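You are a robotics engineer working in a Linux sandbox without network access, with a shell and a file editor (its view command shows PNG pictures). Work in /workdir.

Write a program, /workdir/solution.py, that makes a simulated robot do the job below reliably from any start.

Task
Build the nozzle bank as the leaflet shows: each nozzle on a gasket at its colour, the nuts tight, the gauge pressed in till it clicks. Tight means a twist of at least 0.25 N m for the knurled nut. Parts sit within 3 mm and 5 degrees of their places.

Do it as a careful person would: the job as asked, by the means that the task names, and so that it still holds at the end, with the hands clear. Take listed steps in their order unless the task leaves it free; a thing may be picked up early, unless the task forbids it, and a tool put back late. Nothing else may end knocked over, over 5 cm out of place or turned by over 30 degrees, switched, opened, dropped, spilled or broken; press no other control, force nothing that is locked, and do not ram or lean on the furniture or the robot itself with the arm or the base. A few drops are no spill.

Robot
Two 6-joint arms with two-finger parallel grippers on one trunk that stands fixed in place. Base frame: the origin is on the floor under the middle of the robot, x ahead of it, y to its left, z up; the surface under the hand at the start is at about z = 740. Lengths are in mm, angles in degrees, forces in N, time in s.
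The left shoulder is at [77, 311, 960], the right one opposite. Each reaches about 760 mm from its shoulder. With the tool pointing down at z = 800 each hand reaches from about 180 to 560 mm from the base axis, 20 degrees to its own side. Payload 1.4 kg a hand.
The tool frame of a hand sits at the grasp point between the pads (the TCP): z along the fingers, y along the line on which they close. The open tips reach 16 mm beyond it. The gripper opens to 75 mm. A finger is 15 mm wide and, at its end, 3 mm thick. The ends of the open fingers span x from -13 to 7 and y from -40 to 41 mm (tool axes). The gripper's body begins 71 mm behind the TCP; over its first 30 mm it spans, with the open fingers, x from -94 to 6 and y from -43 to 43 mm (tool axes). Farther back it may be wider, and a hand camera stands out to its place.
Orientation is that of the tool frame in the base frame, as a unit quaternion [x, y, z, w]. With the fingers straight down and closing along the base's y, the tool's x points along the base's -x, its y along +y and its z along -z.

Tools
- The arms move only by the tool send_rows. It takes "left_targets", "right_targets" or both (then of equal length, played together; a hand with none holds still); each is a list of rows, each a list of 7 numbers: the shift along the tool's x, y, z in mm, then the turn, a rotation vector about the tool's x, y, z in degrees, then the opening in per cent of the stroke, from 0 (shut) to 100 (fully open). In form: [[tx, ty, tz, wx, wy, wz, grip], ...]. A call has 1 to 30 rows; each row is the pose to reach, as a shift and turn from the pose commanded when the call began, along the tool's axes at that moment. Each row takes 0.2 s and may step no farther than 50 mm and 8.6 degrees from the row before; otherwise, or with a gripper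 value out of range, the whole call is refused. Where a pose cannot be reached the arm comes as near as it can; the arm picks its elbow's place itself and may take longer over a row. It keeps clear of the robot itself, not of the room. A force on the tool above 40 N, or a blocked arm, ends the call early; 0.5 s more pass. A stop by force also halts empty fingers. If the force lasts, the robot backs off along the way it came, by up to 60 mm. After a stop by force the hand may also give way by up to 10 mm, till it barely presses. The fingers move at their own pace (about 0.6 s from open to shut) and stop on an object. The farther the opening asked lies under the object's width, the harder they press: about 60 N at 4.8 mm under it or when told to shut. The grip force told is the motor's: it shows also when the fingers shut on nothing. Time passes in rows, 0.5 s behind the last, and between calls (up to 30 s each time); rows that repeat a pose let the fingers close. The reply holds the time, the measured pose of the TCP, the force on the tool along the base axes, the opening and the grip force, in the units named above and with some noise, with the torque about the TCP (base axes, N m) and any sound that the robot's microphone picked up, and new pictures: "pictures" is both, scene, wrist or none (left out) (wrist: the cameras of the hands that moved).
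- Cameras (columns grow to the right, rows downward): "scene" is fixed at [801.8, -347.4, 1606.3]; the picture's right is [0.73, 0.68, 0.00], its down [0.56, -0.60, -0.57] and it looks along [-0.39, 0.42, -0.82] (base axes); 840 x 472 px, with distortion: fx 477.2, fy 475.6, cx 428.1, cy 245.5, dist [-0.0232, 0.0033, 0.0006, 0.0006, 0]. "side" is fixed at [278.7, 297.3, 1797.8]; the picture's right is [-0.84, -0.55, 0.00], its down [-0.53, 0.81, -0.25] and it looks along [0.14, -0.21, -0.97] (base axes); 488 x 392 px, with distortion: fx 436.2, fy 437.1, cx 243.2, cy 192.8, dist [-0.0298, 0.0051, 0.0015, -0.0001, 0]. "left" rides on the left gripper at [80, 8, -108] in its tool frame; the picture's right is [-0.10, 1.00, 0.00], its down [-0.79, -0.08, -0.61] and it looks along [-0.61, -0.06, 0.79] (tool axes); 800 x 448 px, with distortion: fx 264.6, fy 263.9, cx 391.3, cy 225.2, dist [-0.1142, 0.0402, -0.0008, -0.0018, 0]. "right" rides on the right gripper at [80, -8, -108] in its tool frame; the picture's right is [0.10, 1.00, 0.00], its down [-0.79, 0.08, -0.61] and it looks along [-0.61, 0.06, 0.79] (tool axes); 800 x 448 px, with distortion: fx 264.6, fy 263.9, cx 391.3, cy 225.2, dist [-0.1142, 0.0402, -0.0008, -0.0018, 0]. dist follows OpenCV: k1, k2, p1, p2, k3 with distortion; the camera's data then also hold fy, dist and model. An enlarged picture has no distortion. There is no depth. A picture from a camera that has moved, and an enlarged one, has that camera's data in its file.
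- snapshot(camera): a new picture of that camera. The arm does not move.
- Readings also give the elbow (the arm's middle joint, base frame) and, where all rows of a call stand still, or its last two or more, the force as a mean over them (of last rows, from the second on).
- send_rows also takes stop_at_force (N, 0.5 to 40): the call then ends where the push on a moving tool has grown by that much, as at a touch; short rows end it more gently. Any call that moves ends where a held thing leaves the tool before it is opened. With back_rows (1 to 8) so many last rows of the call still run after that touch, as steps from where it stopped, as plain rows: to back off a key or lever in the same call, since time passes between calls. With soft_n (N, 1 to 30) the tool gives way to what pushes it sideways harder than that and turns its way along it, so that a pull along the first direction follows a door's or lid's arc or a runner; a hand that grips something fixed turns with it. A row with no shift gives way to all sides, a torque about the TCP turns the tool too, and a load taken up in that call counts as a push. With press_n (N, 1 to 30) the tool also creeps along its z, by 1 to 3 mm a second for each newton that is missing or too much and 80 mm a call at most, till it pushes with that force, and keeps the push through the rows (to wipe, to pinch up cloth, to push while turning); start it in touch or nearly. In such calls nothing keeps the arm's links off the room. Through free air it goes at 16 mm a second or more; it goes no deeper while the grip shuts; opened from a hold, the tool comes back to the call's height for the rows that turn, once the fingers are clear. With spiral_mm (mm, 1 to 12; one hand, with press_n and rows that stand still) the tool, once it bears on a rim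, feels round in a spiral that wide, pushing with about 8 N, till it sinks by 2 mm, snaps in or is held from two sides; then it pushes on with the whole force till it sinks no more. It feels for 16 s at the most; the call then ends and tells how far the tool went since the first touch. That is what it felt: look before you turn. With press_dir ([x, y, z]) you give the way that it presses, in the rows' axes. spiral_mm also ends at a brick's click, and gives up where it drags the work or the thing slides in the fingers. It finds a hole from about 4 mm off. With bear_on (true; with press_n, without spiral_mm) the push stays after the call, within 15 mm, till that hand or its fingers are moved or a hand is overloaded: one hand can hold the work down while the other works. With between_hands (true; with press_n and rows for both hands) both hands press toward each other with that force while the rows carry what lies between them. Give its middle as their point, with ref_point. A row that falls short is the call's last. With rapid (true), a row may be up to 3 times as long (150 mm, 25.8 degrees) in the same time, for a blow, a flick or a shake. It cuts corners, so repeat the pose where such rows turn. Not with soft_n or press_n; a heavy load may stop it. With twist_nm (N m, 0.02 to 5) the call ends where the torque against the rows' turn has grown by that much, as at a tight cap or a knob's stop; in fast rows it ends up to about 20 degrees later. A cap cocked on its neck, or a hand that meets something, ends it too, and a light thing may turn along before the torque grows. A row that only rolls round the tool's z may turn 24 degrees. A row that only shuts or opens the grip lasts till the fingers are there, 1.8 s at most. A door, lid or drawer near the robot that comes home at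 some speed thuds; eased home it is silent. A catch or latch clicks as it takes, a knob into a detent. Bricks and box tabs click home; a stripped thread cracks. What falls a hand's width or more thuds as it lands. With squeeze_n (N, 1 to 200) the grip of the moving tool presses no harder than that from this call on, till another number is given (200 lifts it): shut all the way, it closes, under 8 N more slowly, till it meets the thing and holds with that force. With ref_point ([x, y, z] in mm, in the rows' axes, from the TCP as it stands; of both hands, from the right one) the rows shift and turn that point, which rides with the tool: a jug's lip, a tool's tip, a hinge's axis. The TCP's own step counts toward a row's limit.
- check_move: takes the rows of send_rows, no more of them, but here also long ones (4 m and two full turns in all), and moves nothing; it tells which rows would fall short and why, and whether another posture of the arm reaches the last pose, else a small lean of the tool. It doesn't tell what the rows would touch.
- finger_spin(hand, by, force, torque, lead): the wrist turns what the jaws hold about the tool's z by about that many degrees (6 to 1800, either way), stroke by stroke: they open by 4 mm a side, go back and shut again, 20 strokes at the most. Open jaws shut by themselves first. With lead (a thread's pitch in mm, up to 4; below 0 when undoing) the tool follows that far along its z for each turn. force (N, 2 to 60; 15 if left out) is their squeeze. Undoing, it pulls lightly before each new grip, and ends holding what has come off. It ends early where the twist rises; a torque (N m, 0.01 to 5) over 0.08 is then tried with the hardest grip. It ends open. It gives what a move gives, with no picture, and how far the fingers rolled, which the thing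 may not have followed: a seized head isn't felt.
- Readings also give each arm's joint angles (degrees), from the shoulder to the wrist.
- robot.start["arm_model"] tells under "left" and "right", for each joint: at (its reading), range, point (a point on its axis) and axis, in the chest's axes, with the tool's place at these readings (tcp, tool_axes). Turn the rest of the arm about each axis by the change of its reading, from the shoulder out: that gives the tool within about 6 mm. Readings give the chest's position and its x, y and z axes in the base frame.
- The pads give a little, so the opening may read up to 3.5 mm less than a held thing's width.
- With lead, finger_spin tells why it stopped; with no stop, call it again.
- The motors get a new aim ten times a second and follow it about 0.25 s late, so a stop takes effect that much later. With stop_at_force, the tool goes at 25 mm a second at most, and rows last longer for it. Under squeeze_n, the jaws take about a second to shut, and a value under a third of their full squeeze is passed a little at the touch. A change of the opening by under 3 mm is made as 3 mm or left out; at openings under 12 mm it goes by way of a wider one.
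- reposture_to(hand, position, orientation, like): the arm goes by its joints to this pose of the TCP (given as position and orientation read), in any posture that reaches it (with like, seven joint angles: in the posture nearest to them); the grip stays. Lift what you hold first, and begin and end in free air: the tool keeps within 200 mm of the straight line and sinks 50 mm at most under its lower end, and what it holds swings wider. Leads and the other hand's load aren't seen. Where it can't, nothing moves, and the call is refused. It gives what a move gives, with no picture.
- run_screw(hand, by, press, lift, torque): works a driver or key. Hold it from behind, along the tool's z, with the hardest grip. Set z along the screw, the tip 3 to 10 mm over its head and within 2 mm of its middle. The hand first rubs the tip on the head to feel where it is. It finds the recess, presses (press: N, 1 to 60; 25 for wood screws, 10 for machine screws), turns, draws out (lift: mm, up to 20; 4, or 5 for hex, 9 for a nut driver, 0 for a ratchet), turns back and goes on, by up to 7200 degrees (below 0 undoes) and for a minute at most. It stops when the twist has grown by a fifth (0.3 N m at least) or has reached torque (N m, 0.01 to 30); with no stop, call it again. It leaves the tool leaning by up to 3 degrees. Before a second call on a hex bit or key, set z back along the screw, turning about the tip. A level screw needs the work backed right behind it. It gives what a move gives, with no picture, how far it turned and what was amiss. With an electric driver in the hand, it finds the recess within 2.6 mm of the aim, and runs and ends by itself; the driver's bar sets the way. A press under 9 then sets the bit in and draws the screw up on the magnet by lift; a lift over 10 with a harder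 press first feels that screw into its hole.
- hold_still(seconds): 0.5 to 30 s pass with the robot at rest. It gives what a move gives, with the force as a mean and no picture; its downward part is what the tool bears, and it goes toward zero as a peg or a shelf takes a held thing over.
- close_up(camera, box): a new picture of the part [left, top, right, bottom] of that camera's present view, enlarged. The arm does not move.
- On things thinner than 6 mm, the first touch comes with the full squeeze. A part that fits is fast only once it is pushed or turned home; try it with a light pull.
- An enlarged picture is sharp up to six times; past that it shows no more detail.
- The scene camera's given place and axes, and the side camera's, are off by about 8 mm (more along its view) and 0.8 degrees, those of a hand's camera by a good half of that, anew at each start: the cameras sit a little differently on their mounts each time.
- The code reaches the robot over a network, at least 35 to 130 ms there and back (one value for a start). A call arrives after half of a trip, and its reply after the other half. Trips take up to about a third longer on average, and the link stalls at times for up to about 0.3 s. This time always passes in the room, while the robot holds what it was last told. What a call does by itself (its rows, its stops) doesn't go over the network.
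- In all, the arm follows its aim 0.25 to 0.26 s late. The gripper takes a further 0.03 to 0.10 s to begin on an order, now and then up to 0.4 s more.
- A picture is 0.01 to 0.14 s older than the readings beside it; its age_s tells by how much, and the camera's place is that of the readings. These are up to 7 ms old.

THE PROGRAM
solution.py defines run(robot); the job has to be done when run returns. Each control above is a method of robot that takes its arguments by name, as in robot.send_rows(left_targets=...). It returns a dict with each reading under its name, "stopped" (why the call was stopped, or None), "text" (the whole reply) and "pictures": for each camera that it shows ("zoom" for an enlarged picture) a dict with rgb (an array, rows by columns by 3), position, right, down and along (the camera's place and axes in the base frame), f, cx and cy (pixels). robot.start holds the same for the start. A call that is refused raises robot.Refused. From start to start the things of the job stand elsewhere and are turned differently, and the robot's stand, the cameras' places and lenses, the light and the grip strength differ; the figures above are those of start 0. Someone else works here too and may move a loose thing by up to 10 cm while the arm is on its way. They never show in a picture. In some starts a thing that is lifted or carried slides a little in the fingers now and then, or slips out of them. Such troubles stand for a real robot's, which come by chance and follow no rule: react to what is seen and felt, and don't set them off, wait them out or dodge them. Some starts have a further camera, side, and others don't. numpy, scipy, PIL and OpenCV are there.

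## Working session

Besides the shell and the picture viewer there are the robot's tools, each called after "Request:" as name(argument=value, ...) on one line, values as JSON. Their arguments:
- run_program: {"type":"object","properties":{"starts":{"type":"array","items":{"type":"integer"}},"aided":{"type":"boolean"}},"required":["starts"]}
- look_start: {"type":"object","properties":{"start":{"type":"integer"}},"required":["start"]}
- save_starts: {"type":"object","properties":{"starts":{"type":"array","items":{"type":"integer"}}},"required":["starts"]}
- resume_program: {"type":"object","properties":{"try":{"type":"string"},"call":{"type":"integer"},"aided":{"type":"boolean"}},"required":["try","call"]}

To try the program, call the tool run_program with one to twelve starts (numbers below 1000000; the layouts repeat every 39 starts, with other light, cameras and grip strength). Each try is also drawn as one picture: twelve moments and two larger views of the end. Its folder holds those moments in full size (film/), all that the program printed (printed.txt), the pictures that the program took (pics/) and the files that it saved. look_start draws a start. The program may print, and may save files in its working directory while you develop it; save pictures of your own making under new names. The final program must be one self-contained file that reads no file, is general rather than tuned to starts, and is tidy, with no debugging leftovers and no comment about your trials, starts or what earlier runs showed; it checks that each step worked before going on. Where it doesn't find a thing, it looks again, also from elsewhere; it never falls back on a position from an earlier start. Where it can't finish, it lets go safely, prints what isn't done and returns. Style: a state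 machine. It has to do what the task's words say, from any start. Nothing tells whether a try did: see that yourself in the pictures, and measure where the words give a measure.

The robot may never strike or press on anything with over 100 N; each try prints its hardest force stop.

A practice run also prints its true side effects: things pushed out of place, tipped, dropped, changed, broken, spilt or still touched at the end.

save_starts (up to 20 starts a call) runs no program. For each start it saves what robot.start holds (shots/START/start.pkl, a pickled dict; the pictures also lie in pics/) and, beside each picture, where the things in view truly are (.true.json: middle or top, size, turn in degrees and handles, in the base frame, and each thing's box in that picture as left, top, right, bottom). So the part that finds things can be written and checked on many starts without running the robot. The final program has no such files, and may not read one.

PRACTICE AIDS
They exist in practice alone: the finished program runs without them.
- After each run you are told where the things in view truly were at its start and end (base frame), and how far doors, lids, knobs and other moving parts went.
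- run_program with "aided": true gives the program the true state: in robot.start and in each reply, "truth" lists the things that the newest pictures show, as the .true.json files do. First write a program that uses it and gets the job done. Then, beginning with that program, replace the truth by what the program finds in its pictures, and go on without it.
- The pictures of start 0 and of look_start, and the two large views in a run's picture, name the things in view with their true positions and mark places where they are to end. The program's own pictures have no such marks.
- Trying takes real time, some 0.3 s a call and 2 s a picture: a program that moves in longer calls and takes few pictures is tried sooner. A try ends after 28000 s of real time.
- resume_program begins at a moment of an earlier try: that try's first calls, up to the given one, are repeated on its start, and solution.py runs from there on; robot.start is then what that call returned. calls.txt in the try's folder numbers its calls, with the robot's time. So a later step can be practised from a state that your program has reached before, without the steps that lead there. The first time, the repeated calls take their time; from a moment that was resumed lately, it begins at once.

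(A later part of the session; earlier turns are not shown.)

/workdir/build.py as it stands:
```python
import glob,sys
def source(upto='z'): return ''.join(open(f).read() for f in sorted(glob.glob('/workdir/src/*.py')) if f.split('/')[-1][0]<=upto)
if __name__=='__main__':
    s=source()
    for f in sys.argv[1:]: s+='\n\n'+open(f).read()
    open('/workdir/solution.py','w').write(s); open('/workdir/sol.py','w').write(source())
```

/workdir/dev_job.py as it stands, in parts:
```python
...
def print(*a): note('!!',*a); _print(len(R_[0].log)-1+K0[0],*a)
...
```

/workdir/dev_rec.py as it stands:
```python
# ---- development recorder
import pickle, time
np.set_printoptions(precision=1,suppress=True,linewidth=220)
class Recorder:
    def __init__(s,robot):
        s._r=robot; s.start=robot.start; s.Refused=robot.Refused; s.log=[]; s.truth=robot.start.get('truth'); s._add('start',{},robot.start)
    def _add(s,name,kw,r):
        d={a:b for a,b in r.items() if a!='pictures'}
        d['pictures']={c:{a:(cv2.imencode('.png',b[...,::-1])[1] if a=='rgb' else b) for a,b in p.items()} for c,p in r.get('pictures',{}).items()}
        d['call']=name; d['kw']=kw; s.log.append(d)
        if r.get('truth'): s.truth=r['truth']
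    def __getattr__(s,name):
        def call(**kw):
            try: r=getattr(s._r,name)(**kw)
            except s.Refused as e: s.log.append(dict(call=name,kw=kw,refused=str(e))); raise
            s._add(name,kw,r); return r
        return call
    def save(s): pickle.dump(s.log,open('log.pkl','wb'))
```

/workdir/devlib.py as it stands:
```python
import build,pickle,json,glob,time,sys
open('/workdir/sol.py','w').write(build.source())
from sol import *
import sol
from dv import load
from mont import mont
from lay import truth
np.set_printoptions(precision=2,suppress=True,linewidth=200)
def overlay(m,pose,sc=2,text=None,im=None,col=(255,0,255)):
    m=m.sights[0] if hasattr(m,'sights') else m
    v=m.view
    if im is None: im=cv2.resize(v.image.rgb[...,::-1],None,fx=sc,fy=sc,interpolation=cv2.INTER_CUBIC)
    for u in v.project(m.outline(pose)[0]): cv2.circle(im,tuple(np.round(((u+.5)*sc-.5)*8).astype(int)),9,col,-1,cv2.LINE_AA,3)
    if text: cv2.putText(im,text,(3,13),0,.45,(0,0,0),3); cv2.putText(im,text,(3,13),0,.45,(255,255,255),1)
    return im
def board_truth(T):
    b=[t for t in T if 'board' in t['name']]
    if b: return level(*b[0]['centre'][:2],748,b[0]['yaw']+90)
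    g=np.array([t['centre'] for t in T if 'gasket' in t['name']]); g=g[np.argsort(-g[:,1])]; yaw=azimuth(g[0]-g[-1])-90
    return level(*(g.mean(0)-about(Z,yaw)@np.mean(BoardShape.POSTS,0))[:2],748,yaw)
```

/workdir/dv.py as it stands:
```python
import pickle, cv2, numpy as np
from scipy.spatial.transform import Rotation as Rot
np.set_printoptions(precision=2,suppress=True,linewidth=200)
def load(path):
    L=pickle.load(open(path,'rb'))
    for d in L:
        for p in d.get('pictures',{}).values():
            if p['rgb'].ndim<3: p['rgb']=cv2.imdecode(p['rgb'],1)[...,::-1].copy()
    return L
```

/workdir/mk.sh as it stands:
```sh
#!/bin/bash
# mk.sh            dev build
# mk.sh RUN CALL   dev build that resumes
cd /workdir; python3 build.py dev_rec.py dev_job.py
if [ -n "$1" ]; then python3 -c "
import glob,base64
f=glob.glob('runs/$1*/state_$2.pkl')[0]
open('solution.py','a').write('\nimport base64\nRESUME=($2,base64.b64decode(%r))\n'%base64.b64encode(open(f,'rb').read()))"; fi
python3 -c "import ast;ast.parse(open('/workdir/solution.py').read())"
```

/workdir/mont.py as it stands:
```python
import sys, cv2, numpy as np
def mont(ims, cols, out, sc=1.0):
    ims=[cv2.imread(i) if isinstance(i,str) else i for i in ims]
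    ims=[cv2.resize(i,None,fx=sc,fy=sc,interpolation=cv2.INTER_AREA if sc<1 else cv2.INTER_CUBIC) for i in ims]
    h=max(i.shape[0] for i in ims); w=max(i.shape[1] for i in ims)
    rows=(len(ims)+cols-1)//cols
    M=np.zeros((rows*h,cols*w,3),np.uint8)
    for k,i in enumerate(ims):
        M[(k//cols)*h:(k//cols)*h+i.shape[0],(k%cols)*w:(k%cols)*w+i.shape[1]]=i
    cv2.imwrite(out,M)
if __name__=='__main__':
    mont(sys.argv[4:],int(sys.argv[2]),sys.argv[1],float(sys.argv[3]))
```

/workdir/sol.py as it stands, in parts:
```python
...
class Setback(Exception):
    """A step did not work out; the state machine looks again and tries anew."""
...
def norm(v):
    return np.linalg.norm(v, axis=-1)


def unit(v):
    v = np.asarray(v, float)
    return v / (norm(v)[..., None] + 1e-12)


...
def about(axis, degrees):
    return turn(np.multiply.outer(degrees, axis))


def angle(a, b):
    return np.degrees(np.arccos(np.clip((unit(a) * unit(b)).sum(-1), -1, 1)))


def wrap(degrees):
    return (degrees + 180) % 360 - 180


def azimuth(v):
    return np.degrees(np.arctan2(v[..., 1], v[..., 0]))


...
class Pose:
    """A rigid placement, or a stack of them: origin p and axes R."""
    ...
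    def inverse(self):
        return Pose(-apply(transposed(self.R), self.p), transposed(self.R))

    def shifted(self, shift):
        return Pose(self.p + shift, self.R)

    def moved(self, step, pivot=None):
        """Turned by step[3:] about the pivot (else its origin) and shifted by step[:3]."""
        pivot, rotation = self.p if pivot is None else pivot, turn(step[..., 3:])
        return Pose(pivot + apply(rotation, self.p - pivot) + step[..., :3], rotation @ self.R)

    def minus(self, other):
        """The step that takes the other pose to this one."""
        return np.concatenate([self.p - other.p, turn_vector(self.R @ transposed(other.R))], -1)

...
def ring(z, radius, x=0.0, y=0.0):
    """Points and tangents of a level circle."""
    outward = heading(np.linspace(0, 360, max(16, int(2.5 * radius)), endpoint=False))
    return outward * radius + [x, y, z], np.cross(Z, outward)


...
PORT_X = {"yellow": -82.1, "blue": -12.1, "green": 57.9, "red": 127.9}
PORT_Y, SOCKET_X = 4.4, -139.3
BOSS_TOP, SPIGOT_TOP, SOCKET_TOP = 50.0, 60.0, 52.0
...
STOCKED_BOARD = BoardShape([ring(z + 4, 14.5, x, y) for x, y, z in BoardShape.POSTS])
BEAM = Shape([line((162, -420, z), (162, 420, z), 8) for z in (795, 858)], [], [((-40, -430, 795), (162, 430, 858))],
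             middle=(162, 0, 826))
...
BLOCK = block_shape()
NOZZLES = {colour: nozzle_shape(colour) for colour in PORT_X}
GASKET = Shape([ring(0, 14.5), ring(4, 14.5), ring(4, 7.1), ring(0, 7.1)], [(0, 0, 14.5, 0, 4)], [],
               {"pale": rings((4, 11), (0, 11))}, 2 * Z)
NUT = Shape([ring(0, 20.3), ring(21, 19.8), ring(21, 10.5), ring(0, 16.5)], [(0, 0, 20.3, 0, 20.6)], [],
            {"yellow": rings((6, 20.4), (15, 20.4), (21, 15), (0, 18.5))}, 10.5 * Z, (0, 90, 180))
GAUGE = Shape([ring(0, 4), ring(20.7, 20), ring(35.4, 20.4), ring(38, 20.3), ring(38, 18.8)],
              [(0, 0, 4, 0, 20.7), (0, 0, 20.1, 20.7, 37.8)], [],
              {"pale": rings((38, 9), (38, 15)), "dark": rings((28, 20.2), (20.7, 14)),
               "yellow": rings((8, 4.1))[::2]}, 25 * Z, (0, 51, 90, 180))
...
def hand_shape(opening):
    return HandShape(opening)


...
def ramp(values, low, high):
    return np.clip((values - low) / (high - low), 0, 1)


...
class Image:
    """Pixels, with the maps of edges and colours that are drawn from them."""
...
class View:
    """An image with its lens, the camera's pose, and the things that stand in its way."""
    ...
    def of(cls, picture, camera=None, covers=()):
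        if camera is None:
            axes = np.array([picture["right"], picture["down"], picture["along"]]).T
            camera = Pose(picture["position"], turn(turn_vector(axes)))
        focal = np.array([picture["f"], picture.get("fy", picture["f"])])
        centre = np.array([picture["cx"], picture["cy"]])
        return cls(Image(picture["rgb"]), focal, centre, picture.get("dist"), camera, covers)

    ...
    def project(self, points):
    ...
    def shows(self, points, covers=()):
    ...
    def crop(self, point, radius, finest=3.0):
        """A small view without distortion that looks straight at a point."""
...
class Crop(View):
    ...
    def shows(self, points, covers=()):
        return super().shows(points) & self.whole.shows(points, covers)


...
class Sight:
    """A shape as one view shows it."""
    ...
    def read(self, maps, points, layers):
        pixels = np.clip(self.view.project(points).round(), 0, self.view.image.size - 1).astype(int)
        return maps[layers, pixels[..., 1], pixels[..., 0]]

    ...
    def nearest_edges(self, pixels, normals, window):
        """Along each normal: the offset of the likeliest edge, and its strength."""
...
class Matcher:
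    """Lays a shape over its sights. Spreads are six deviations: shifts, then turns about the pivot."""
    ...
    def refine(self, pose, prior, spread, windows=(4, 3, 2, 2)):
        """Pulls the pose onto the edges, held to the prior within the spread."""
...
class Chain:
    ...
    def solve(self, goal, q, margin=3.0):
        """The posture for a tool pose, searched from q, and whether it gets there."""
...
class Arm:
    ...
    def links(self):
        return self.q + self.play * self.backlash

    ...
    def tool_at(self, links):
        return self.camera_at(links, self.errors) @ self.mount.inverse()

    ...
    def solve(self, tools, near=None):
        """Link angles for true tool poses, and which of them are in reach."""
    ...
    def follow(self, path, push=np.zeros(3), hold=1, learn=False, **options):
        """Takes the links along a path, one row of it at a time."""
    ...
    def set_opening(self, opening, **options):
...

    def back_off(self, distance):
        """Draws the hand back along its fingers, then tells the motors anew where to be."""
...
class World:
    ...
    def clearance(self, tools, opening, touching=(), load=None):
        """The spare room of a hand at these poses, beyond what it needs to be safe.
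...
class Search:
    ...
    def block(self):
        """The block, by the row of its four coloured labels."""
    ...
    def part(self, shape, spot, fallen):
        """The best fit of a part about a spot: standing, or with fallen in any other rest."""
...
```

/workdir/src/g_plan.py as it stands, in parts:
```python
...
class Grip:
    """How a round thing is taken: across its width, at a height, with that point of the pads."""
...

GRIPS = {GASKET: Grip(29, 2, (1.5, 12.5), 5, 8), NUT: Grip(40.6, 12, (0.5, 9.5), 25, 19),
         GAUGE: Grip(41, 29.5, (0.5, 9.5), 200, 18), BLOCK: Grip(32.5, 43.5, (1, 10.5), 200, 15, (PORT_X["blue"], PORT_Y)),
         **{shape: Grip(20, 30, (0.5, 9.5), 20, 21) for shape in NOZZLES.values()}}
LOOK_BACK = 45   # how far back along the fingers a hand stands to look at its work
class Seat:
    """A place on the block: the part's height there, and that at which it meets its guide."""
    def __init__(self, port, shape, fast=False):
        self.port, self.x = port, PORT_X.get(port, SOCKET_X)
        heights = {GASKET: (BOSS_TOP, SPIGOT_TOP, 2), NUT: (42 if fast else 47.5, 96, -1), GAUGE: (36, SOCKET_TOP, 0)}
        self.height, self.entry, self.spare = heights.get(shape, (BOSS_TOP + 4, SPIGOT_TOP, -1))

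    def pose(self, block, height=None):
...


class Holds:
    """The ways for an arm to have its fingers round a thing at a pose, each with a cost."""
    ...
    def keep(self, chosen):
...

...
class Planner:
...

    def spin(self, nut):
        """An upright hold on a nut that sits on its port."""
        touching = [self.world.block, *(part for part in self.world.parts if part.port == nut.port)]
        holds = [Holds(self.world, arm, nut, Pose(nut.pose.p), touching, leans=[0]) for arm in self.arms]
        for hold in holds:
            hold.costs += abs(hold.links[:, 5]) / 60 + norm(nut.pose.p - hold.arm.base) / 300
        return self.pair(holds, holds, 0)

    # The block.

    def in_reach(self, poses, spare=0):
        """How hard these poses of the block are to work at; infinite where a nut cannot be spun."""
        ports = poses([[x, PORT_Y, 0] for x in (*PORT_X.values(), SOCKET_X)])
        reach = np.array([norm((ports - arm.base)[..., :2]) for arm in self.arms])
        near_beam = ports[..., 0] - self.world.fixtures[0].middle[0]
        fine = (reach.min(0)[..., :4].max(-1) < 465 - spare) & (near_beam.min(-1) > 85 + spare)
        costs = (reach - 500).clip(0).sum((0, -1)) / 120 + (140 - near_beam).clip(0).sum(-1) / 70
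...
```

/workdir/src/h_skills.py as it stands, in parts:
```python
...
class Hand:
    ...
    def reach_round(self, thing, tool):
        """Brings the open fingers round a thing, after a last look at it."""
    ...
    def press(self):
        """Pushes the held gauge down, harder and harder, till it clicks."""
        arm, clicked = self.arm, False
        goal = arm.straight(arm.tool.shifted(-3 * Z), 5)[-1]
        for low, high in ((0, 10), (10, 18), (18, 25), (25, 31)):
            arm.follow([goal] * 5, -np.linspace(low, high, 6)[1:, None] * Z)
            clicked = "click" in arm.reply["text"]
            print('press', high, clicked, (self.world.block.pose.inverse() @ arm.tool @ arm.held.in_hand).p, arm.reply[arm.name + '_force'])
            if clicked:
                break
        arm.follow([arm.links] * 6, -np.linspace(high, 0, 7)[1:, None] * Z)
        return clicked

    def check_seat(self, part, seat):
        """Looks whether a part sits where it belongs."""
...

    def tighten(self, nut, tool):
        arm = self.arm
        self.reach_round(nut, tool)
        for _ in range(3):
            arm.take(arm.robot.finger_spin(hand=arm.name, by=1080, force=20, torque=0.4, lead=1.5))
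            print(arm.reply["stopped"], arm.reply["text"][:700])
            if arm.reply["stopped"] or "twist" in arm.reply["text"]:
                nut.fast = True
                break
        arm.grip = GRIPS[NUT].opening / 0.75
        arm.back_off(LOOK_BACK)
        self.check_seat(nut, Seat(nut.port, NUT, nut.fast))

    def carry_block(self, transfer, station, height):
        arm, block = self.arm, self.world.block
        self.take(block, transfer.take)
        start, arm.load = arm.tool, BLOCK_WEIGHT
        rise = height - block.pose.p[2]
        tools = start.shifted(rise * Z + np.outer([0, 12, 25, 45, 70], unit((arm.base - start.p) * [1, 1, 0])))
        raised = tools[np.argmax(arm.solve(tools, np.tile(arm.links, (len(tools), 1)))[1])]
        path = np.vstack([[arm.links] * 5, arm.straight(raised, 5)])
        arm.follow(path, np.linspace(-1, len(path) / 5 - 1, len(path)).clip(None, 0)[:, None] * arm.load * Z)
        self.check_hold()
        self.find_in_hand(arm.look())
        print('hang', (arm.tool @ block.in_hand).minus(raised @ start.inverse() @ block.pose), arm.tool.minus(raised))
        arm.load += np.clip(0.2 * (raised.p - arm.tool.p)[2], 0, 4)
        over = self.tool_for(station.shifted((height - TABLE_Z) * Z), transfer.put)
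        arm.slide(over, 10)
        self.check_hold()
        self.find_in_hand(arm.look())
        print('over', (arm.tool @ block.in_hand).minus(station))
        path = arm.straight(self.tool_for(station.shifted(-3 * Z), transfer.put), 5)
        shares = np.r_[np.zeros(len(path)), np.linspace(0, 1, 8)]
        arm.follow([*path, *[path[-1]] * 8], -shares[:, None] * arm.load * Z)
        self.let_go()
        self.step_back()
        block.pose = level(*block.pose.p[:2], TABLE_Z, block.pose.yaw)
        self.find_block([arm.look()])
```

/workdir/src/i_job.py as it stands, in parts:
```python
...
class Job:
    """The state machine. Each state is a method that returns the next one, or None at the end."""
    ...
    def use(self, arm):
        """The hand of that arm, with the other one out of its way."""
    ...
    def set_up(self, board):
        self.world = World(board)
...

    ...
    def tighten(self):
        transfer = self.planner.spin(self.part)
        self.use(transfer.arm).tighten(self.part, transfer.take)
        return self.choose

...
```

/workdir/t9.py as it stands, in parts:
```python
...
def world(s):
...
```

View /workdir/runs/017_start0/film.png

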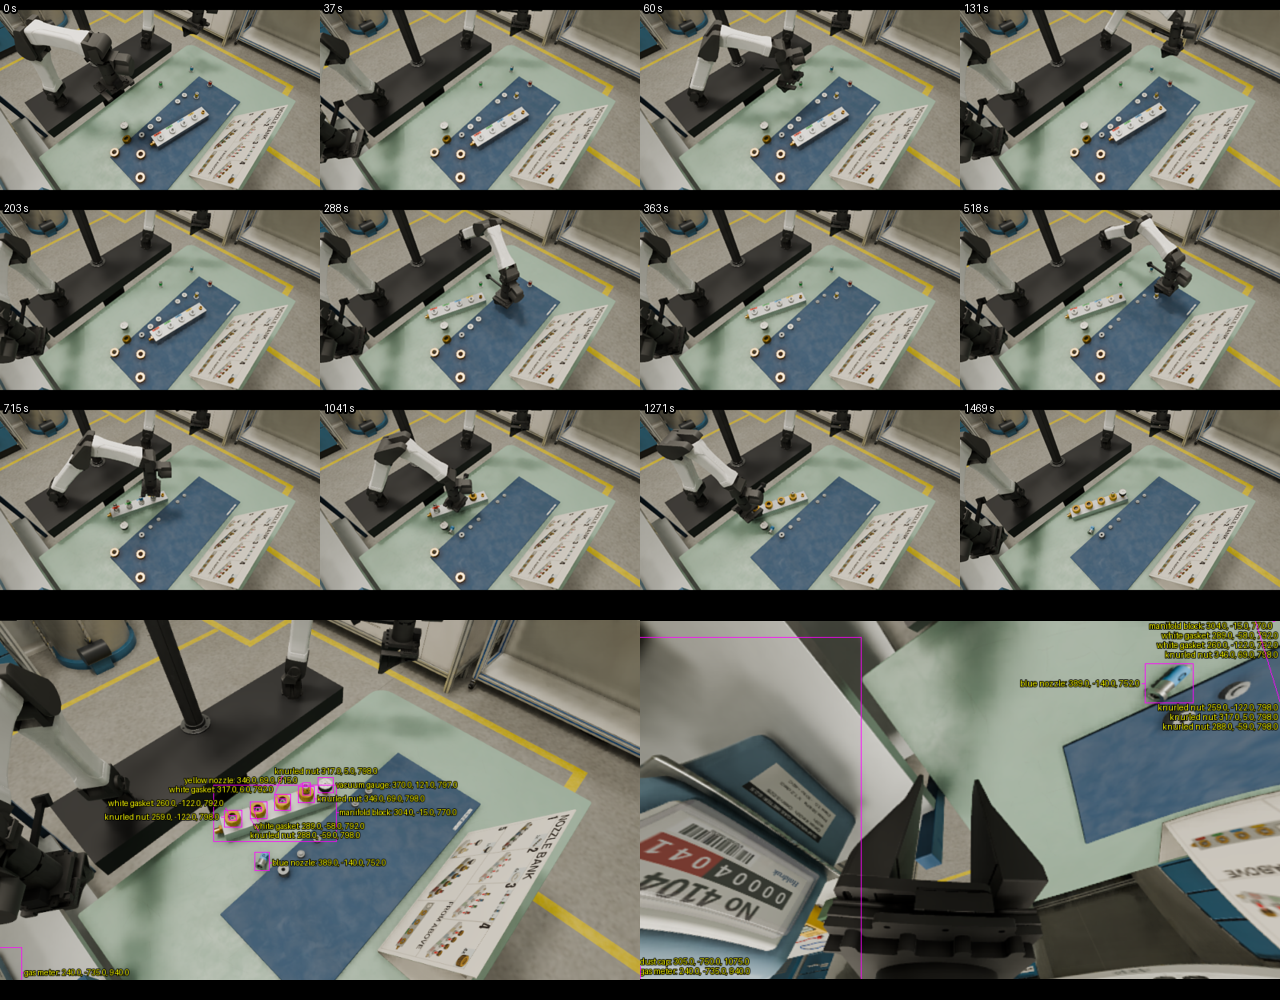

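```bash
cd /workdir; head -3 runs/017_start0/calls.txt; tail -2 runs/017_start0/calls.txt; ls runs/017_start0 | grep state | tr '\n' ' '; cat > t10.py <<'E'
from devlib import *
L=load('runs/017_start0/log.pkl')
for k,d in enumerate(L):
    if d.get('heard'): print(k+341,d['call'],d['heard'])
for k in range(533,548): d=L[k-341]; print(k,d['left_position'],d['left_force'],d['left_grip_width'])
ims=[list(L[k-341]['pictures'].values())[0]['rgb'][...,::-1] for k in (532,550,379,412)]
mont(ims,2,'v/a.png',0.8)
E
python3 t10.py; ls v
```

```text
1 3.8 s send_rows
2 5.8 s send_rows
3 6.5 s send_rows
550 1461.8 s close_up
551 1468.5 s send_rows
state_341.pkl state_366.pkl state_379.pkl state_402.pkl state_412.pkl state_433.pkl state_443.pkl state_461.pkl state_473.pkl state_518.pkl state_550.pkl 408 finger_spin thud, thud, thud
439 finger_spin thud, thud
543 send_rows snap
533 [369.5, 116.6, 833.0] [1.3, -0.4, 1.3] 39.3
534 [369.8, 117.9, 830.9] [-0.8, 1.2, 1.6] 39.3
535 [368.8, 120.5, 830.9] [0.9, 0.5, 1.0] 39.3
536 [369.2, 119.9, 831.9] [-0.2, 0.9, 1.4] 39.3
537 [367.2, 117.4, 832.7] [1.2, 0.7, 0.7] 39.3
538 [368.2, 118.9, 832.2] [0.1, 0.0, 2.0] 39.3
539 [368.1, 118.7, 816.1] [0.2, 1.0, 3.1] 39.3
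540 [369.4, 120.1, 816.4] [3.0, -3.1, 1.8] 39.3
541 [369.4, 120.2, 816.5] [-0.4, -2.3, 0.8] 39.3
542 [368.5, 119.3, 814.7] [1.1, -2.1, 10.3] 39.3
543 [367.8, 118.7, 813.0] [-1.5, -2.9, 16.5] 39.3
544 [367.2, 118.8, 811.9] [0.1, -1.7, 24.7] 39.3
545 [365.3, 119.5, 810.3] [3.5, -3.0, 29.0] 39.3
546 [368.8, 119.5, 814.4] [-3.5, 1.4, 2.3] 39.3
547 [368.6, 119.1, 814.8] [0.1, -0.7, 0.9] 54.3
011_start3.pkl
013_start1.pkl
013_start12.pkl
013_start13.pkl
013_start26.pkl
013_start8.pkl
a.png
b.png
o1.txt
o2.txt
```

View /workdir/v/a.png

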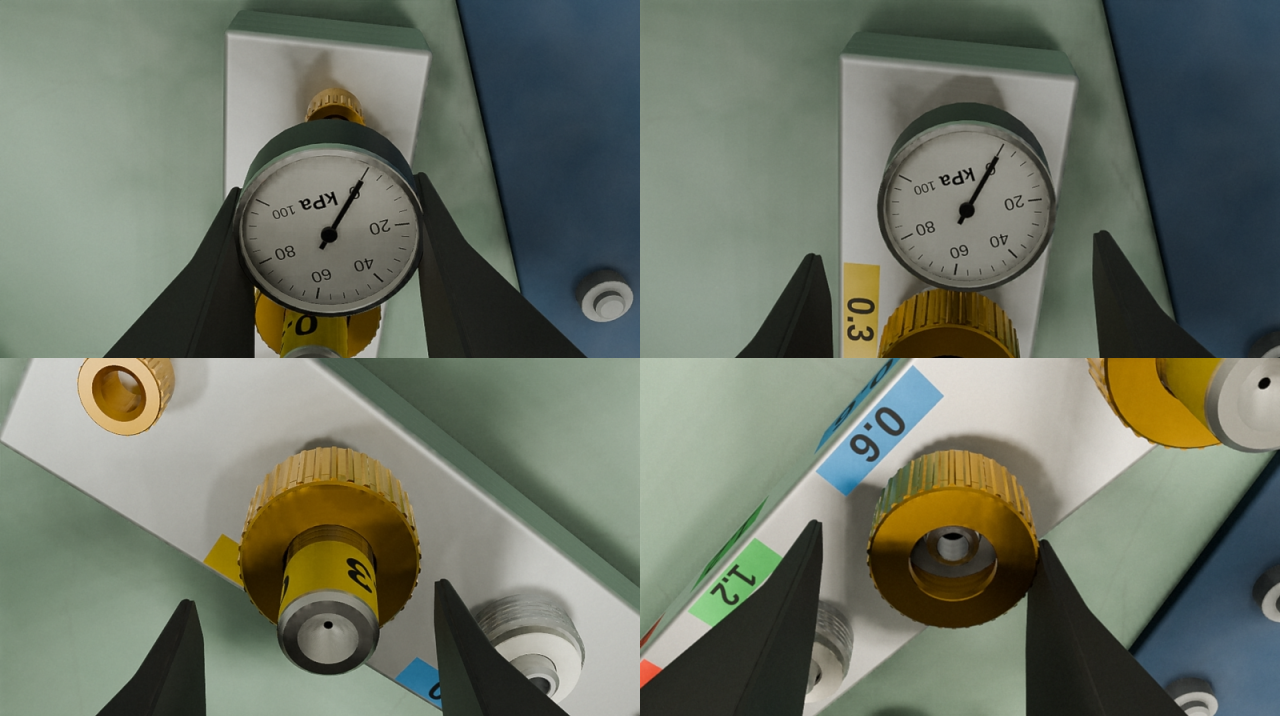

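```bash
cd /workdir; python3 - <<'E'
p='src/h_skills.py'; s=open(p).read()
a=s.index('    def tighten('); b=s.index('    def carry_block(')
s=s[:a]+'''    def swung(self, tool, nut, turns):
        """Link angles that take the tool round the nut, by these clockwise turns."""
        tools = tool.moved(np.outer(turns, np.r_[0, 0, 0, -Z]), nut.pose.p)
        path, reached = self.arm.solve(tools)
        if not reached.all():
            raise Setback(f"the {self.arm.name} arm has no room to turn the nut")
        return path

    def tighten(self, nut, tool, span):
        arm, grip = self.arm, GRIPS[NUT]
        self.reach_round(nut, tool)
        tool = tool.shifted(nut.pose(grip.point) - tool(grip.pad))
        turns = np.linspace(0, span, int(span / 6.6) + 2)[1:]
        for stroke in range(12):
            arm.set_opening(0, squeeze_n=25)
            start = arm.tool
            e0 = start.inverse()(nut.pose(grip.point)) - grip.pad
            path = self.swung(start, nut, turns)
            try:
                arm.follow(path, -3 * Z, twist_nm=0.35)
            except Setback:
                nut.fast = True
            r = arm.reply
            print('stroke', round(wrap(start.yaw - arm.tool.yaw) % 360), 'w', arm.opening, e0, (arm.tool(grip.pad) - nut.pose(grip.point)), 'M', r[arm.name + '_moment'][2], r[arm.name + '_force'], (arm.aim - arm.q)[5].round(1), r['stopped'], r.get('heard'))
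            arm.set_opening(grip.opening, pictures="wrist")
            print('   ', [(t['centre'][2], t['yaw']) for t in arm.reply.get('truth', []) if 'nut' in t['name'] and norm(t['centre'] - nut.middle) < 25])
            if nut.fast:
                break
            high = self.swung(tool.shifted(6 * Z), nut, np.r_[turns[::-1], 0])
            arm.follow([*high, *self.swung(tool.shifted(3 * Z), nut, [0]), *self.swung(tool, nut, [0])], learn=True)
            print('   back', arm.tool.inverse()(nut.pose(grip.point)) - grip.pad)
        arm.back_off(LOOK_BACK)
        self.check_seat(nut, Seat(nut.port, NUT, nut.fast))
        raise SystemError

'''+s[b:]
s=s.replace('clicked = "click" in arm.reply["text"]','clicked = any(sound in arm.reply.get("heard", "") for sound in ("snap", "click"))')
open(p,'w').write(s)
p='src/g_plan.py'; s=open(p).read()
a=s.index('    def spin('); b=s.index('    # The block.')
s=s[:a]+'''    def spin(self, nut):
        """The best stroke for a nut on its port: the arm, the tool at its start, and its angle."""
        touching = [self.world.block, *(part for part in self.world.parts if part.port == nut.port)]
        strokes = []
        for arm in self.arms:
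            holds = Holds(self.world, arm, nut, Pose(nut.pose.p), touching, leans=[0])
            holds.keep(abs(holds.links[:, 5]) < 108)
            holds.keep(np.argsort(-wrap(holds.tools.yaw - 180 - azimuth(nut.pose.p - arm.base))))
            for run in np.split(np.arange(len(holds)), 1 + np.flatnonzero(abs(wrap(np.diff(holds.spins))) > 11)):
                if len(run) > 4:
                    span = 10 * (len(run) - 1)
                    strokes.append((span / (3 + holds.costs[run].mean()), arm, holds.tools[run[0]], span))
        return max(strokes, key=lambda stroke: stroke[0])[1:] if strokes else None

'''+s[b:]
s=s.replace("NUT: Grip(40.6, 12, (0.5, 9.5), 25, 19)","NUT: Grip(40.6, 15.5, (0.5, 9.5), 25, 16)").replace("GAUGE: (36, SOCKET_TOP, 0)","GAUGE: (38, SOCKET_TOP, 0)")
open(p,'w').write(s)
p='src/i_job.py'; s=open(p).read()
s=s.replace("""        transfer = self.planner.spin(self.part)
        self.use(transfer.arm).tighten(self.part, transfer.take)
""","""        arm, tool, span = self.planner.spin(self.part)
        self.use(arm).tighten(self.part, tool, span)
""")
open(p,'w').write(s)
E
cat > st.py <<'E'
from devlib import *
class FR:
    def __init__(s,st): s.start=st
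    class Refused(Exception): pass
def _un(v): return Pose(v[1],v[2]) if isinstance(v,tuple) and len(v)==3 and isinstance(v[0],str) else v
def state(run,k):
    st=pickle.load(open(glob.glob(f'runs/{run}*/state_{k}.pkl')[0],'rb'))
    s0=pickle.load(open('shots/0/start.pkl','rb')); job=Job(FR({**s0,**st['start']}))
    for a,d in zip(job.arms,st['arms']):
        for f,v in d.items(): setattr(a,f,_un(v))
    job.set_up(_un(st['things'][0]['pose'])); w=job.world
    for t,d in zip([w.board,w.block,*w.fixtures,*w.parts],st['things']):
        for f,v in d.items(): setattr(t,f,_un(v))
    return job
E
cat > t10.py <<'E'
from st import *
job=state('017',473); w=job.world
for n in w.nuts:
  for z in (47.5,41):
    n.pose=Seat(n.port,NUT).pose(w.block,z)
    arm,tool,span=job.planner.spin(n); P=job.hands[job.arms.index(arm)].swung(tool,n,np.linspace(0,span,12))
    print(n.port,arm.name,span,P[0],P[-1],w.clearance(arm.tool_at(P),53.6,[w.block]+[p for p in w.parts if p.port==n.port]).round())
E
python3 t10.py
```

```text
green left 220 [ 50.67  39.54  90.58  49.95  87.56 100.78] [  62.62   37.86   93.15   48.76   88.66 -107.27] [20. 10.  8. 14. 16. 12.  8. 16. 23. 20. 10.  9.]
green left 220 [ 50.68  40.19  91.1   48.79  87.56 100.79] [  62.64   38.53   93.66   47.58   88.66 -107.26] [14.  6.  3. 13. 14.  8.  2. 14. 22. 15.  7.  4.]
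blue left 220 [ 41.5   33.07 101.87  45.3   87.68 101.6 ] [  54.53   31.87  103.52   44.57   88.74 -105.36] [23. 15.  7. 12. 16. 14.  8. 12. 21. 23. 15.  8.]
blue left 220 [ 41.51  33.81 102.38  44.06  87.68 101.61] [  54.55   32.63  104.03   43.31   88.74 -105.35] [20. 13.  1.  9. 14. 12.  3.  9. 16. 20. 13.  2.]
yellow left 220 [ 31.06  28.98 108.76  42.66  87.83 101.16] [  44.94   27.83  110.32   41.99   88.85 -104.96] [23. 23. 23. 20. 16. 16. 12.  8. 16. 23. 20. 10.]
yellow left 220 [ 31.07  29.78 109.27  41.36  87.83 101.17] [  44.95   28.64  110.84   40.68   88.85 -104.94] [23. 23. 23. 19. 15. 15.  8.  2. 14. 22. 15.  7.]
red left 210 [58.44 48.81 73.69 57.41 87.48 98.55] [  69.53   47.68   75.4    56.57   88.64 -100.36] [15.  7. 11. 16. 16. 19. 23. 23. 10.  6.  6.  6.]
red right 150 [ 46.02  22.14 121.61  39.26  90.48 -35.81] [ 31.44  13.17 134.42  34.67  89.68  99.61] [15. 23. 15. 12.  3.  2. 10. 14. 14. 15. 18. 23.]
```

```bash
cd /workdir; ./mk.sh 017 366
```

```text
(no output)
```

Request:
resume_program(try="017_start0", call=366, aided=true)

```text
start 0: the program ran to its end; ended at 975 s after 72 calls; force stops 0; side effects: none; picture: runs/018_start0/film.png
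truly, at the start (base frame, mm): manifold block middle [567.0, 34.0, 778.0], turned -104.0 degrees; white gasket middle [450.0, 223.0, 759.0], turned -90.0 degrees; yellow nozzle middle [507.0, 263.0, 769.0], turned 171.0 degrees; white gasket middle [450.0, 161.0, 759.0], turned -90.0 degrees; blue nozzle middle [351.0, 421.0, 761.0], turned 52.0 degrees; white gasket middle [450.0, 2.0, 759.0], turned -90.0 degrees; green nozzle middle [291.0, 188.0, 761.0], turned 130.0 degrees; white gasket middle [450.0, -60.0, 759.0], turned -90.0 degrees; red nozzle middle [513.0, 393.0, 769.0], turned 28.0 degrees; knurled nut middle [414.0, -191.0, 758.0], turned 2.0 degrees; knurled nut middle [423.0, -276.0, 758.0], turned 81.0 degrees; knurled nut middle [522.0, -197.0, 758.0], turned -90.0 degrees; knurled nut middle [597.0, -271.0, 758.0], turned 143.0 degrees; vacuum gauge middle [353.0, -153.0, 759.0], turned -28.0 degrees; nozzle bank board middle [568.0, 55.0, 754.0], turned -90.0 degrees
truly, at the end (base frame, mm): manifold block middle [304.0, -13.0, 770.0], turned -115.0 degrees; yellow nozzle middle [347.0, 69.0, 815.0], turned -157.0 degrees; white gasket middle [317.0, 7.0, 792.0], turned -108.0 degrees; blue nozzle middle [318.0, 6.0, 815.0], turned 49.0 degrees; white gasket middle [288.0, -57.0, 792.0], turned -149.0 degrees; green nozzle middle [288.0, -57.0, 815.0], turned 112.0 degrees; white gasket middle [259.0, -121.0, 792.0], turned -10.0 degrees; red nozzle middle [259.0, -121.0, 815.0], turned -93.0 degrees; knurled nut middle [347.0, 70.0, 792.0], turned -66.0 degrees; knurled nut middle [423.0, -276.0, 758.0], turned 81.0 degrees; knurled nut middle [522.0, -197.0, 758.0], turned -90.0 degrees; knurled nut middle [597.0, -271.0, 758.0],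 turned 143.0 degrees; vacuum gauge middle [353.0, -153.0, 759.0], turned -28.0 degrees; nozzle bank board middle [568.0, 55.0, 754.0], turned -90.0 degrees; gas meter middle [240.0, -735.0, 940.0], turned 180.0 degrees; dust cap middle [305.0, -750.0, 1075.0], turned -180.0 degrees
374 stroke 220 w 40.7 [-0.1 -0.2  0.7] [ 1.6 -0.1 -1.1] M 0.1 [3.6, -2.5, 0.4] -0.7 None None
375     [(797.0, 97.0)]
377    back [ 0.4  0.1 -0.1]
380 stroke 220 w 40.5 [ 0.4  0.2 -0.2] [ 1.8 -0.3 -1.5] M 0.05 [3.4, -3.5, 0.2] -0.9 None None
381     [(796.0, -122.0)]
383    back [ 0.6 -0.7  1.1]
386 stroke 220 w 40.0 [ 0.6 -0.   0.7] [ 2.  -0.1 -0.7] M 0.12 [2.1, -4.0, 0.9] -0.7 None None
387     [(795.0, 18.0)]
389    back [0.3 1.7 1.3]
392 stroke 220 w 40.5 [0.6 0.1 0. ] [ 1.4 -0.4 -1.8] M 0.08 [3.5, -5.5, -0.8] -0.7 None None
393     [(794.0, 157.0)]
395    back [ 0.7 -1.3 -1.5]
398 stroke 219 w 40.5 [ 0.9 -0.3 -2.3] [ 0.9 -0.5 -4.5] M 0.2 [3.3, -3.3, 0.4] -1.9 None None
399     [(792.0, -54.0)]
401    back [0.6 0.5 2.1]
404 stroke 217 w 40.7 [ 0.8 -0.3  0.4] [ 4.3  1.8 -3.8] M 0.37 [1.1, -2.6, -0.2] -2.8 None None
405     [(792.0, -61.0)]
407    back [0.  1.7 0.9]
410 stroke 217 w 40.2 [ 0.3  0.2 -2.9] [10.1  5.2 -6.8] M 0.49 [3.9, -3.7, 0.2] -3.0 None None
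411     [(792.0, -63.0)]
413    back [ 0.2 -1.4 -1.1]
416 stroke 218 w 40.7 [-0.2  0.3 -2. ] [ 3.3  0.9 -6.7] M 0.5 [-0.2, -2.0, -0.6] -2.5 None None
417     [(792.0, -64.0)]
419    back [ 0.8 -0.9 -1.5]
422 stroke 218 w 40.5 [ 0.7  0.5 -1.8] [ 2.6 -0.6 -5. ] M 0.47 [5.4, -5.8, 0.2] -2.9 None None
423     [(792.0, -65.0)]
425    back [ 0.8 -0.9 -0.9]
428 stroke 217 w 40.2 [ 0.6  0.3 -1.7] [ 7.3  3.  -4.7] M 0.51 [0.0, -1.1, 0.8] -2.8 None None
429     [(792.0, -66.0)]
431    back [0.  1.6 1.2]
433 stroke 175 w 18.4 [ 0.2  0.9 -1.4] [ 9.4 23.4  3. ] M 0.01 [-0.5, -0.3, 0.1] 0.0 stopped in row 28 (left hand): the held thing left the tool; the commanded pose is now the measured one None
434     [(792.0, -66.0)]
438 seat nut 0.53 [-1.2  0.   2.5] 0.8
Traceback (most recent call last):
  File "solution.py", line 1930, in run
    try: (_resume(robot) if 'RESUME' in globals() else Job(robot)).run()
         ~~~~~~~~~~~~~~~~~~~~~~~~~~~~~~~~~~~~~~~~~~~~~~~~~~~~~~~~~~~~~^^
  File "solution.py", line 1730, in run
    state = state()
  File "solution.py", line 1869, in g
    r=f(s,*a,**k)
  File "solution.py", line 1824, in tighten
    self.use(arm).tighten(self.part, tool, span)
    ~~~~~~~~~~~~~~~~~~~~~^^^^^^^^^^^^^^^^^^^^^^^
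  File "solution.py", line 1687, in tighten
    raise SystemError
SystemError
```

```bash
cd /workdir; cat > kept.py <<'E'
from devlib import *
SH={'gasket':GASKET,'nut':NUT,'gauge':GAUGE,'beam':BEAM,'board':STOCKED_BOARD,**NOZZLES,'block':BLOCK}
def cov(cs): return [(SH[n] if isinstance(n,str) else hand_shape(round(n)),Pose(p,R)) for n,p,R in cs]
def view(d,L,k):
    if d['rgb'] is None:
        want='zoom' if d['dist'] is None else None
        for j in (k,k-1,k-2):
            ps=[p for c,p in L[j].get('pictures',{}).items() if (c=='zoom')==(want=='zoom')]
            if ps: rgb=ps[0]['rgb']; break
    else: rgb=cv2.imdecode(d['rgb'],1)
    if 'whole' in d: return Crop(view(d['whole'],L,k),Image(rgb),d['focal'],d['centre'],Pose(*d['cam']))
    return View(Image(rgb),d['focal'],d['centre'],d['dist'],Pose(*d['cam']),cov(d['covers']))
def sights(kp,L,k): return [Sight(view(v,L,k),SH[kp['shape']],cov(c)) for v,c in kp['sights']]
E
cat > t12.py <<'E'
# seated parts: ring residuals
from kept import *
cases=[]
L=load('runs/016_start0/log.pkl')
for k in (128,151,173,246,263,285,301,341,365):
    kp=L[k]['keep'][-1]; kb=L[k-1]['keep'][-1]; z=View.of(L[k]['pictures']['zoom'],Pose(*kp['whole'])); w=View.of(list(L[k-1]['pictures'].values())[0],Pose(*kb['whole']))
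    B=Pose(*kb['pose']); cases.append([k,kp['shape'],z,w,B,(B.inverse()@Pose(*kp['guess'])).p*1])
cases[-1][5][2]=47.5
for run,k0,ks in (('017',341,{366:47.5,402:47.5,433:47.5,461:47.5,550:38}),('018',366,{438:41.5})):
    L=load(glob.glob(f'runs/{run}*/log.pkl')[0])
    for k,h in ks.items():
        kb,kp=L[k-k0]['keep']; B=Pose(*kb['pose']); z=view(kp['sights'][0][0]['whole'],L,k-k0); w=view(kb['sights'][0][0],L,k-k0)
        p=(B.inverse()@Pose(*kp['guess'])).p*1; p[2]=h; cases.append([k,kp['shape'],z,w,B,p])
for c in cases:
    for v in c[2:4]: v.covers=[]; v.image=v.image.rgb
pickle.dump(cases,open('v/seated.pkl','wb'))
E
python3 t12.py; cat > t13.py <<'E'
from kept import *
cases=pickle.load(open('v/seated.pkl','rb'))
ims=[]; eq={}
def ringeq(v,pose,circle,covers,key,win=4):
    P,T=ring(*circle); P=np.vstack([P,P]); T=np.vstack([T,T]); n=len(P)//2
    c=np.r_[circle[2:] or (0,0),0]; Rz=about(Z,180/n); P[n:]=(P[n:]-c)@Rz.T+c; T[n:]=T[n:]@Rz.T
    W=pose(P); ok=v.shows(W,covers); P,T,W=P[ok],T[ok],W[ok]
    if len(P)<5: return
    px=v.project(W); al=unit(v.project(W+.01*T@pose.R.T)-px); N=al[:,::-1]*[1,-1]
    off,st=Sight(v,None).nearest_edges(px,N,win); out=unit((P-c)*[1,1,0])
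    J=np.stack([((v.project(pose(P+.01*d))-px)*N).sum(1)/.01 for d in (Z,out)],1)
    eq.setdefault(key,[]).append((J,off,st))
RINGS={'gasket':[(0,14.5),(4,14.5),(4,7.1)],'nut':[(0,20.3),(1,20.5),(20,20.5),(21,19.8),(21,10.5)],'gauge':[(20.7,20),(35.4,20.4),(38,20.3),(38,18.8)],'noz':[(0,14.5),(4,14.3),(7,10.3),(19.5,10.1),(40,10.1),(42,8.7),(42,6.3)]}
for k,n,z,w,B,p in cases:
    z.image=Image(z.image); w.image=Image(w.image); sh=SH[n]
    cv=[(sh,B@Pose(p))]
    if n=='nut' and k not in (402,433,461): cv.append((NOZZLES['red'],B@Pose([*p[:2],54])))
    f=Matcher([Sight(w,BLOCK,cv),Sight(z,BLOCK,cv),Sight(z,BLOCK,cv)]).refine(B,B,np.array([2,2,2,.3,.3,1]),(4,3,3,3))
    print(k,n,f.pose.minus(B),round(f.score,2)); B=f.pose; pose=B@Pose(p); cv=[(s,B@Pose([*p[:2],54]) if s is not sh else pose) for s,_ in cv]
    kind=n if n in RINGS else 'noz'
    for c in RINGS[kind]: ringeq(z,pose,c,cv,(kind,c))
    for x in PORT_X.values():
        if kind=='gasket' and x>p[0]+1:
            for c in ((36,16.1),(50,15),(50,6.4),(60,3.9),(60,5.2),(58.5,6.4)): ringeq(z,B,(*c,x,PORT_Y),[(BLOCK,B)]+cv,('port',c))
    for c in ((52,8.6),(52,5.8),(36,8.9)): ringeq(z,B,(*c,SOCKET_X,PORT_Y),[(BLOCK,B)]+cv,('socket',c))
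    if k in (128,263,301,366,550,438):
        c=z.crop(pose(sh.middle),28,7); im=overlay(Sight(c,BLOCK,cv),B,1,col=(255,0,0)); ims.append(overlay(Sight(c,sh,cv[1:]),pose,1,f"{k}",im=im,col=(0,0,255)))
for key,e in eq.items():
    J,off,st=map(np.concatenate,zip(*e)); x=np.zeros(2)
    for _ in range(10):
        wt=ramp(st,.5,3)/(1+((off-J@x)/1)**2); x=np.linalg.solve((J.T*wt)@J+np.diag([8,8]),J.T@(wt*off))
    print(key,len(off),'dz,dr',x,'inl',np.mean((abs(off-J@x)<1.2)&(st>.7)).round(2),'st',np.median(st).round(1))
mont(ims,3,'v/a.png',1.1)
E
python3 t13.py
```

```text
128 gasket [ 0.32  0.3   0.35 -0.14 -0.06 -0.07] 0.7
151 gasket [ 0.49  0.27  0.39 -0.05 -0.13  0.  ] 0.7
173 gasket [ 0.57  0.18  0.02 -0.14 -0.16  0.02] 0.71
246 gasket [-0.1  -0.18  0.51 -0.15 -0.1  -0.11] 0.59
263 yellow [ 1.08  0.82 -1.75 -0.21 -0.65 -0.09] 0.49
285 blue [ 0.23  0.39  0.72 -0.14  0.11 -0.08] 0.62
301 green [ 0.47  0.21 -0.01  0.05 -0.05  0.02] 0.64
341 red [-0.11 -0.14  0.59  0.46 -0.07  0.05] 0.64
365 nut [ 0.61  0.21  0.49 -0.08 -0.12  0.01] 0.63
366 nut [ 0.33 -0.12  0.09 -0.12 -0.21  0.1 ] 0.63
402 nut [ 0.04  0.19 -0.12  0.03  0.03 -0.04] 0.36
433 nut [ 0.03  0.06  0.16  0.08 -0.11 -0.03] 0.46
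461 nut [ 0.11  0.02 -0.08  0.01 -0.   -0.01] 0.57
550 gauge [ 2.23  1.56  3.09  0.27 -0.73  0.39] 0.35
438 nut [-0.11 -0.26 -0.   -0.12  0.12 -0.  ] 0.51
('gasket', (0, 14.5)) 149 dz,dr [0.77 0.11] inl 0.5 st 11.9
('gasket', (4, 14.5)) 288 dz,dr [-0.76  0.12] inl 0.54 st 10.4
('gasket', (4, 7.1)) 136 dz,dr [-0.56 -0.01] inl 0.61 st 8.7
('port', (36, 16.1)) 121 dz,dr [ 0.18 -0.05] inl 0.85 st 7.2
('port', (50, 15)) 211 dz,dr [-0.15 -0.02] inl 0.96 st 13.5
('port', (50, 6.4)) 55 dz,dr [0.12 0.32] inl 0.98 st 8.2
('port', (60, 3.9)) 96 dz,dr [-0.12  0.2 ] inl 1.0 st 20.3
('port', (60, 5.2)) 96 dz,dr [-0.1   0.22] inl 1.0 st 13.9
('port', (58.5, 6.4)) 96 dz,dr [-0.25  0.22] inl 0.88 st 11.6
('socket', (52, 8.6)) 168 dz,dr [0.1  0.23] inl 0.73 st 9.5
('socket', (52, 5.8)) 128 dz,dr [-0.03  0.06] inl 0.77 st 7.0
('socket', (36, 8.9)) 100 dz,dr [0.09 0.1 ] inl 0.79 st 10.0
('noz', (0, 14.5)) 158 dz,dr [-0.24 -0.  ] inl 0.63 st 7.5
('noz', (4, 14.3)) 202 dz,dr [ 0.26 -0.01] inl 0.8 st 10.5
('noz', (7, 10.3)) 113 dz,dr [ 0.14 -0.13] inl 0.48 st 4.7
('noz', (19.5, 10.1)) 109 dz,dr [ 0.1  -0.15] inl 0.49 st 18.2
('noz', (40, 10.1)) 200 dz,dr [-0.11  0.  ] inl 0.5 st 9.7
('noz', (42, 8.7)) 168 dz,dr [0.16 0.  ] inl 0.44 st 6.2
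('noz', (42, 6.3)) 128 dz,dr [0.2  0.36] inl 0.24 st 1.0
('nut', (0, 20.3)) 287 dz,dr [0.18 0.2 ] inl 0.79 st 9.9
('nut', (1, 20.5)) 304 dz,dr [-0.43  0.15] inl 0.8 st 10.3
('nut', (20, 20.5)) 555 dz,dr [0.51 0.02] inl 0.77 st 11.9
('nut', (21, 19.8)) 531 dz,dr [0.34 0.16] inl 0.7 st 11.2
('nut', (21, 10.5)) 247 dz,dr [-0.14  0.18] inl 0.81 st 13.8
('gauge', (20.7, 20)) 45 dz,dr [-0.01 -0.32] inl 0.56 st 9.2
('gauge', (35.4, 20.4)) 64 dz,dr [ 0.61 -0.12] inl 0.45 st 10.8
('gauge', (38, 20.3)) 100 dz,dr [-0.77 -0.01] inl 0.51 st 12.1
('gauge', (38, 18.8)) 94 dz,dr [ 0.41 -0.08] inl 0.56 st 5.3
```

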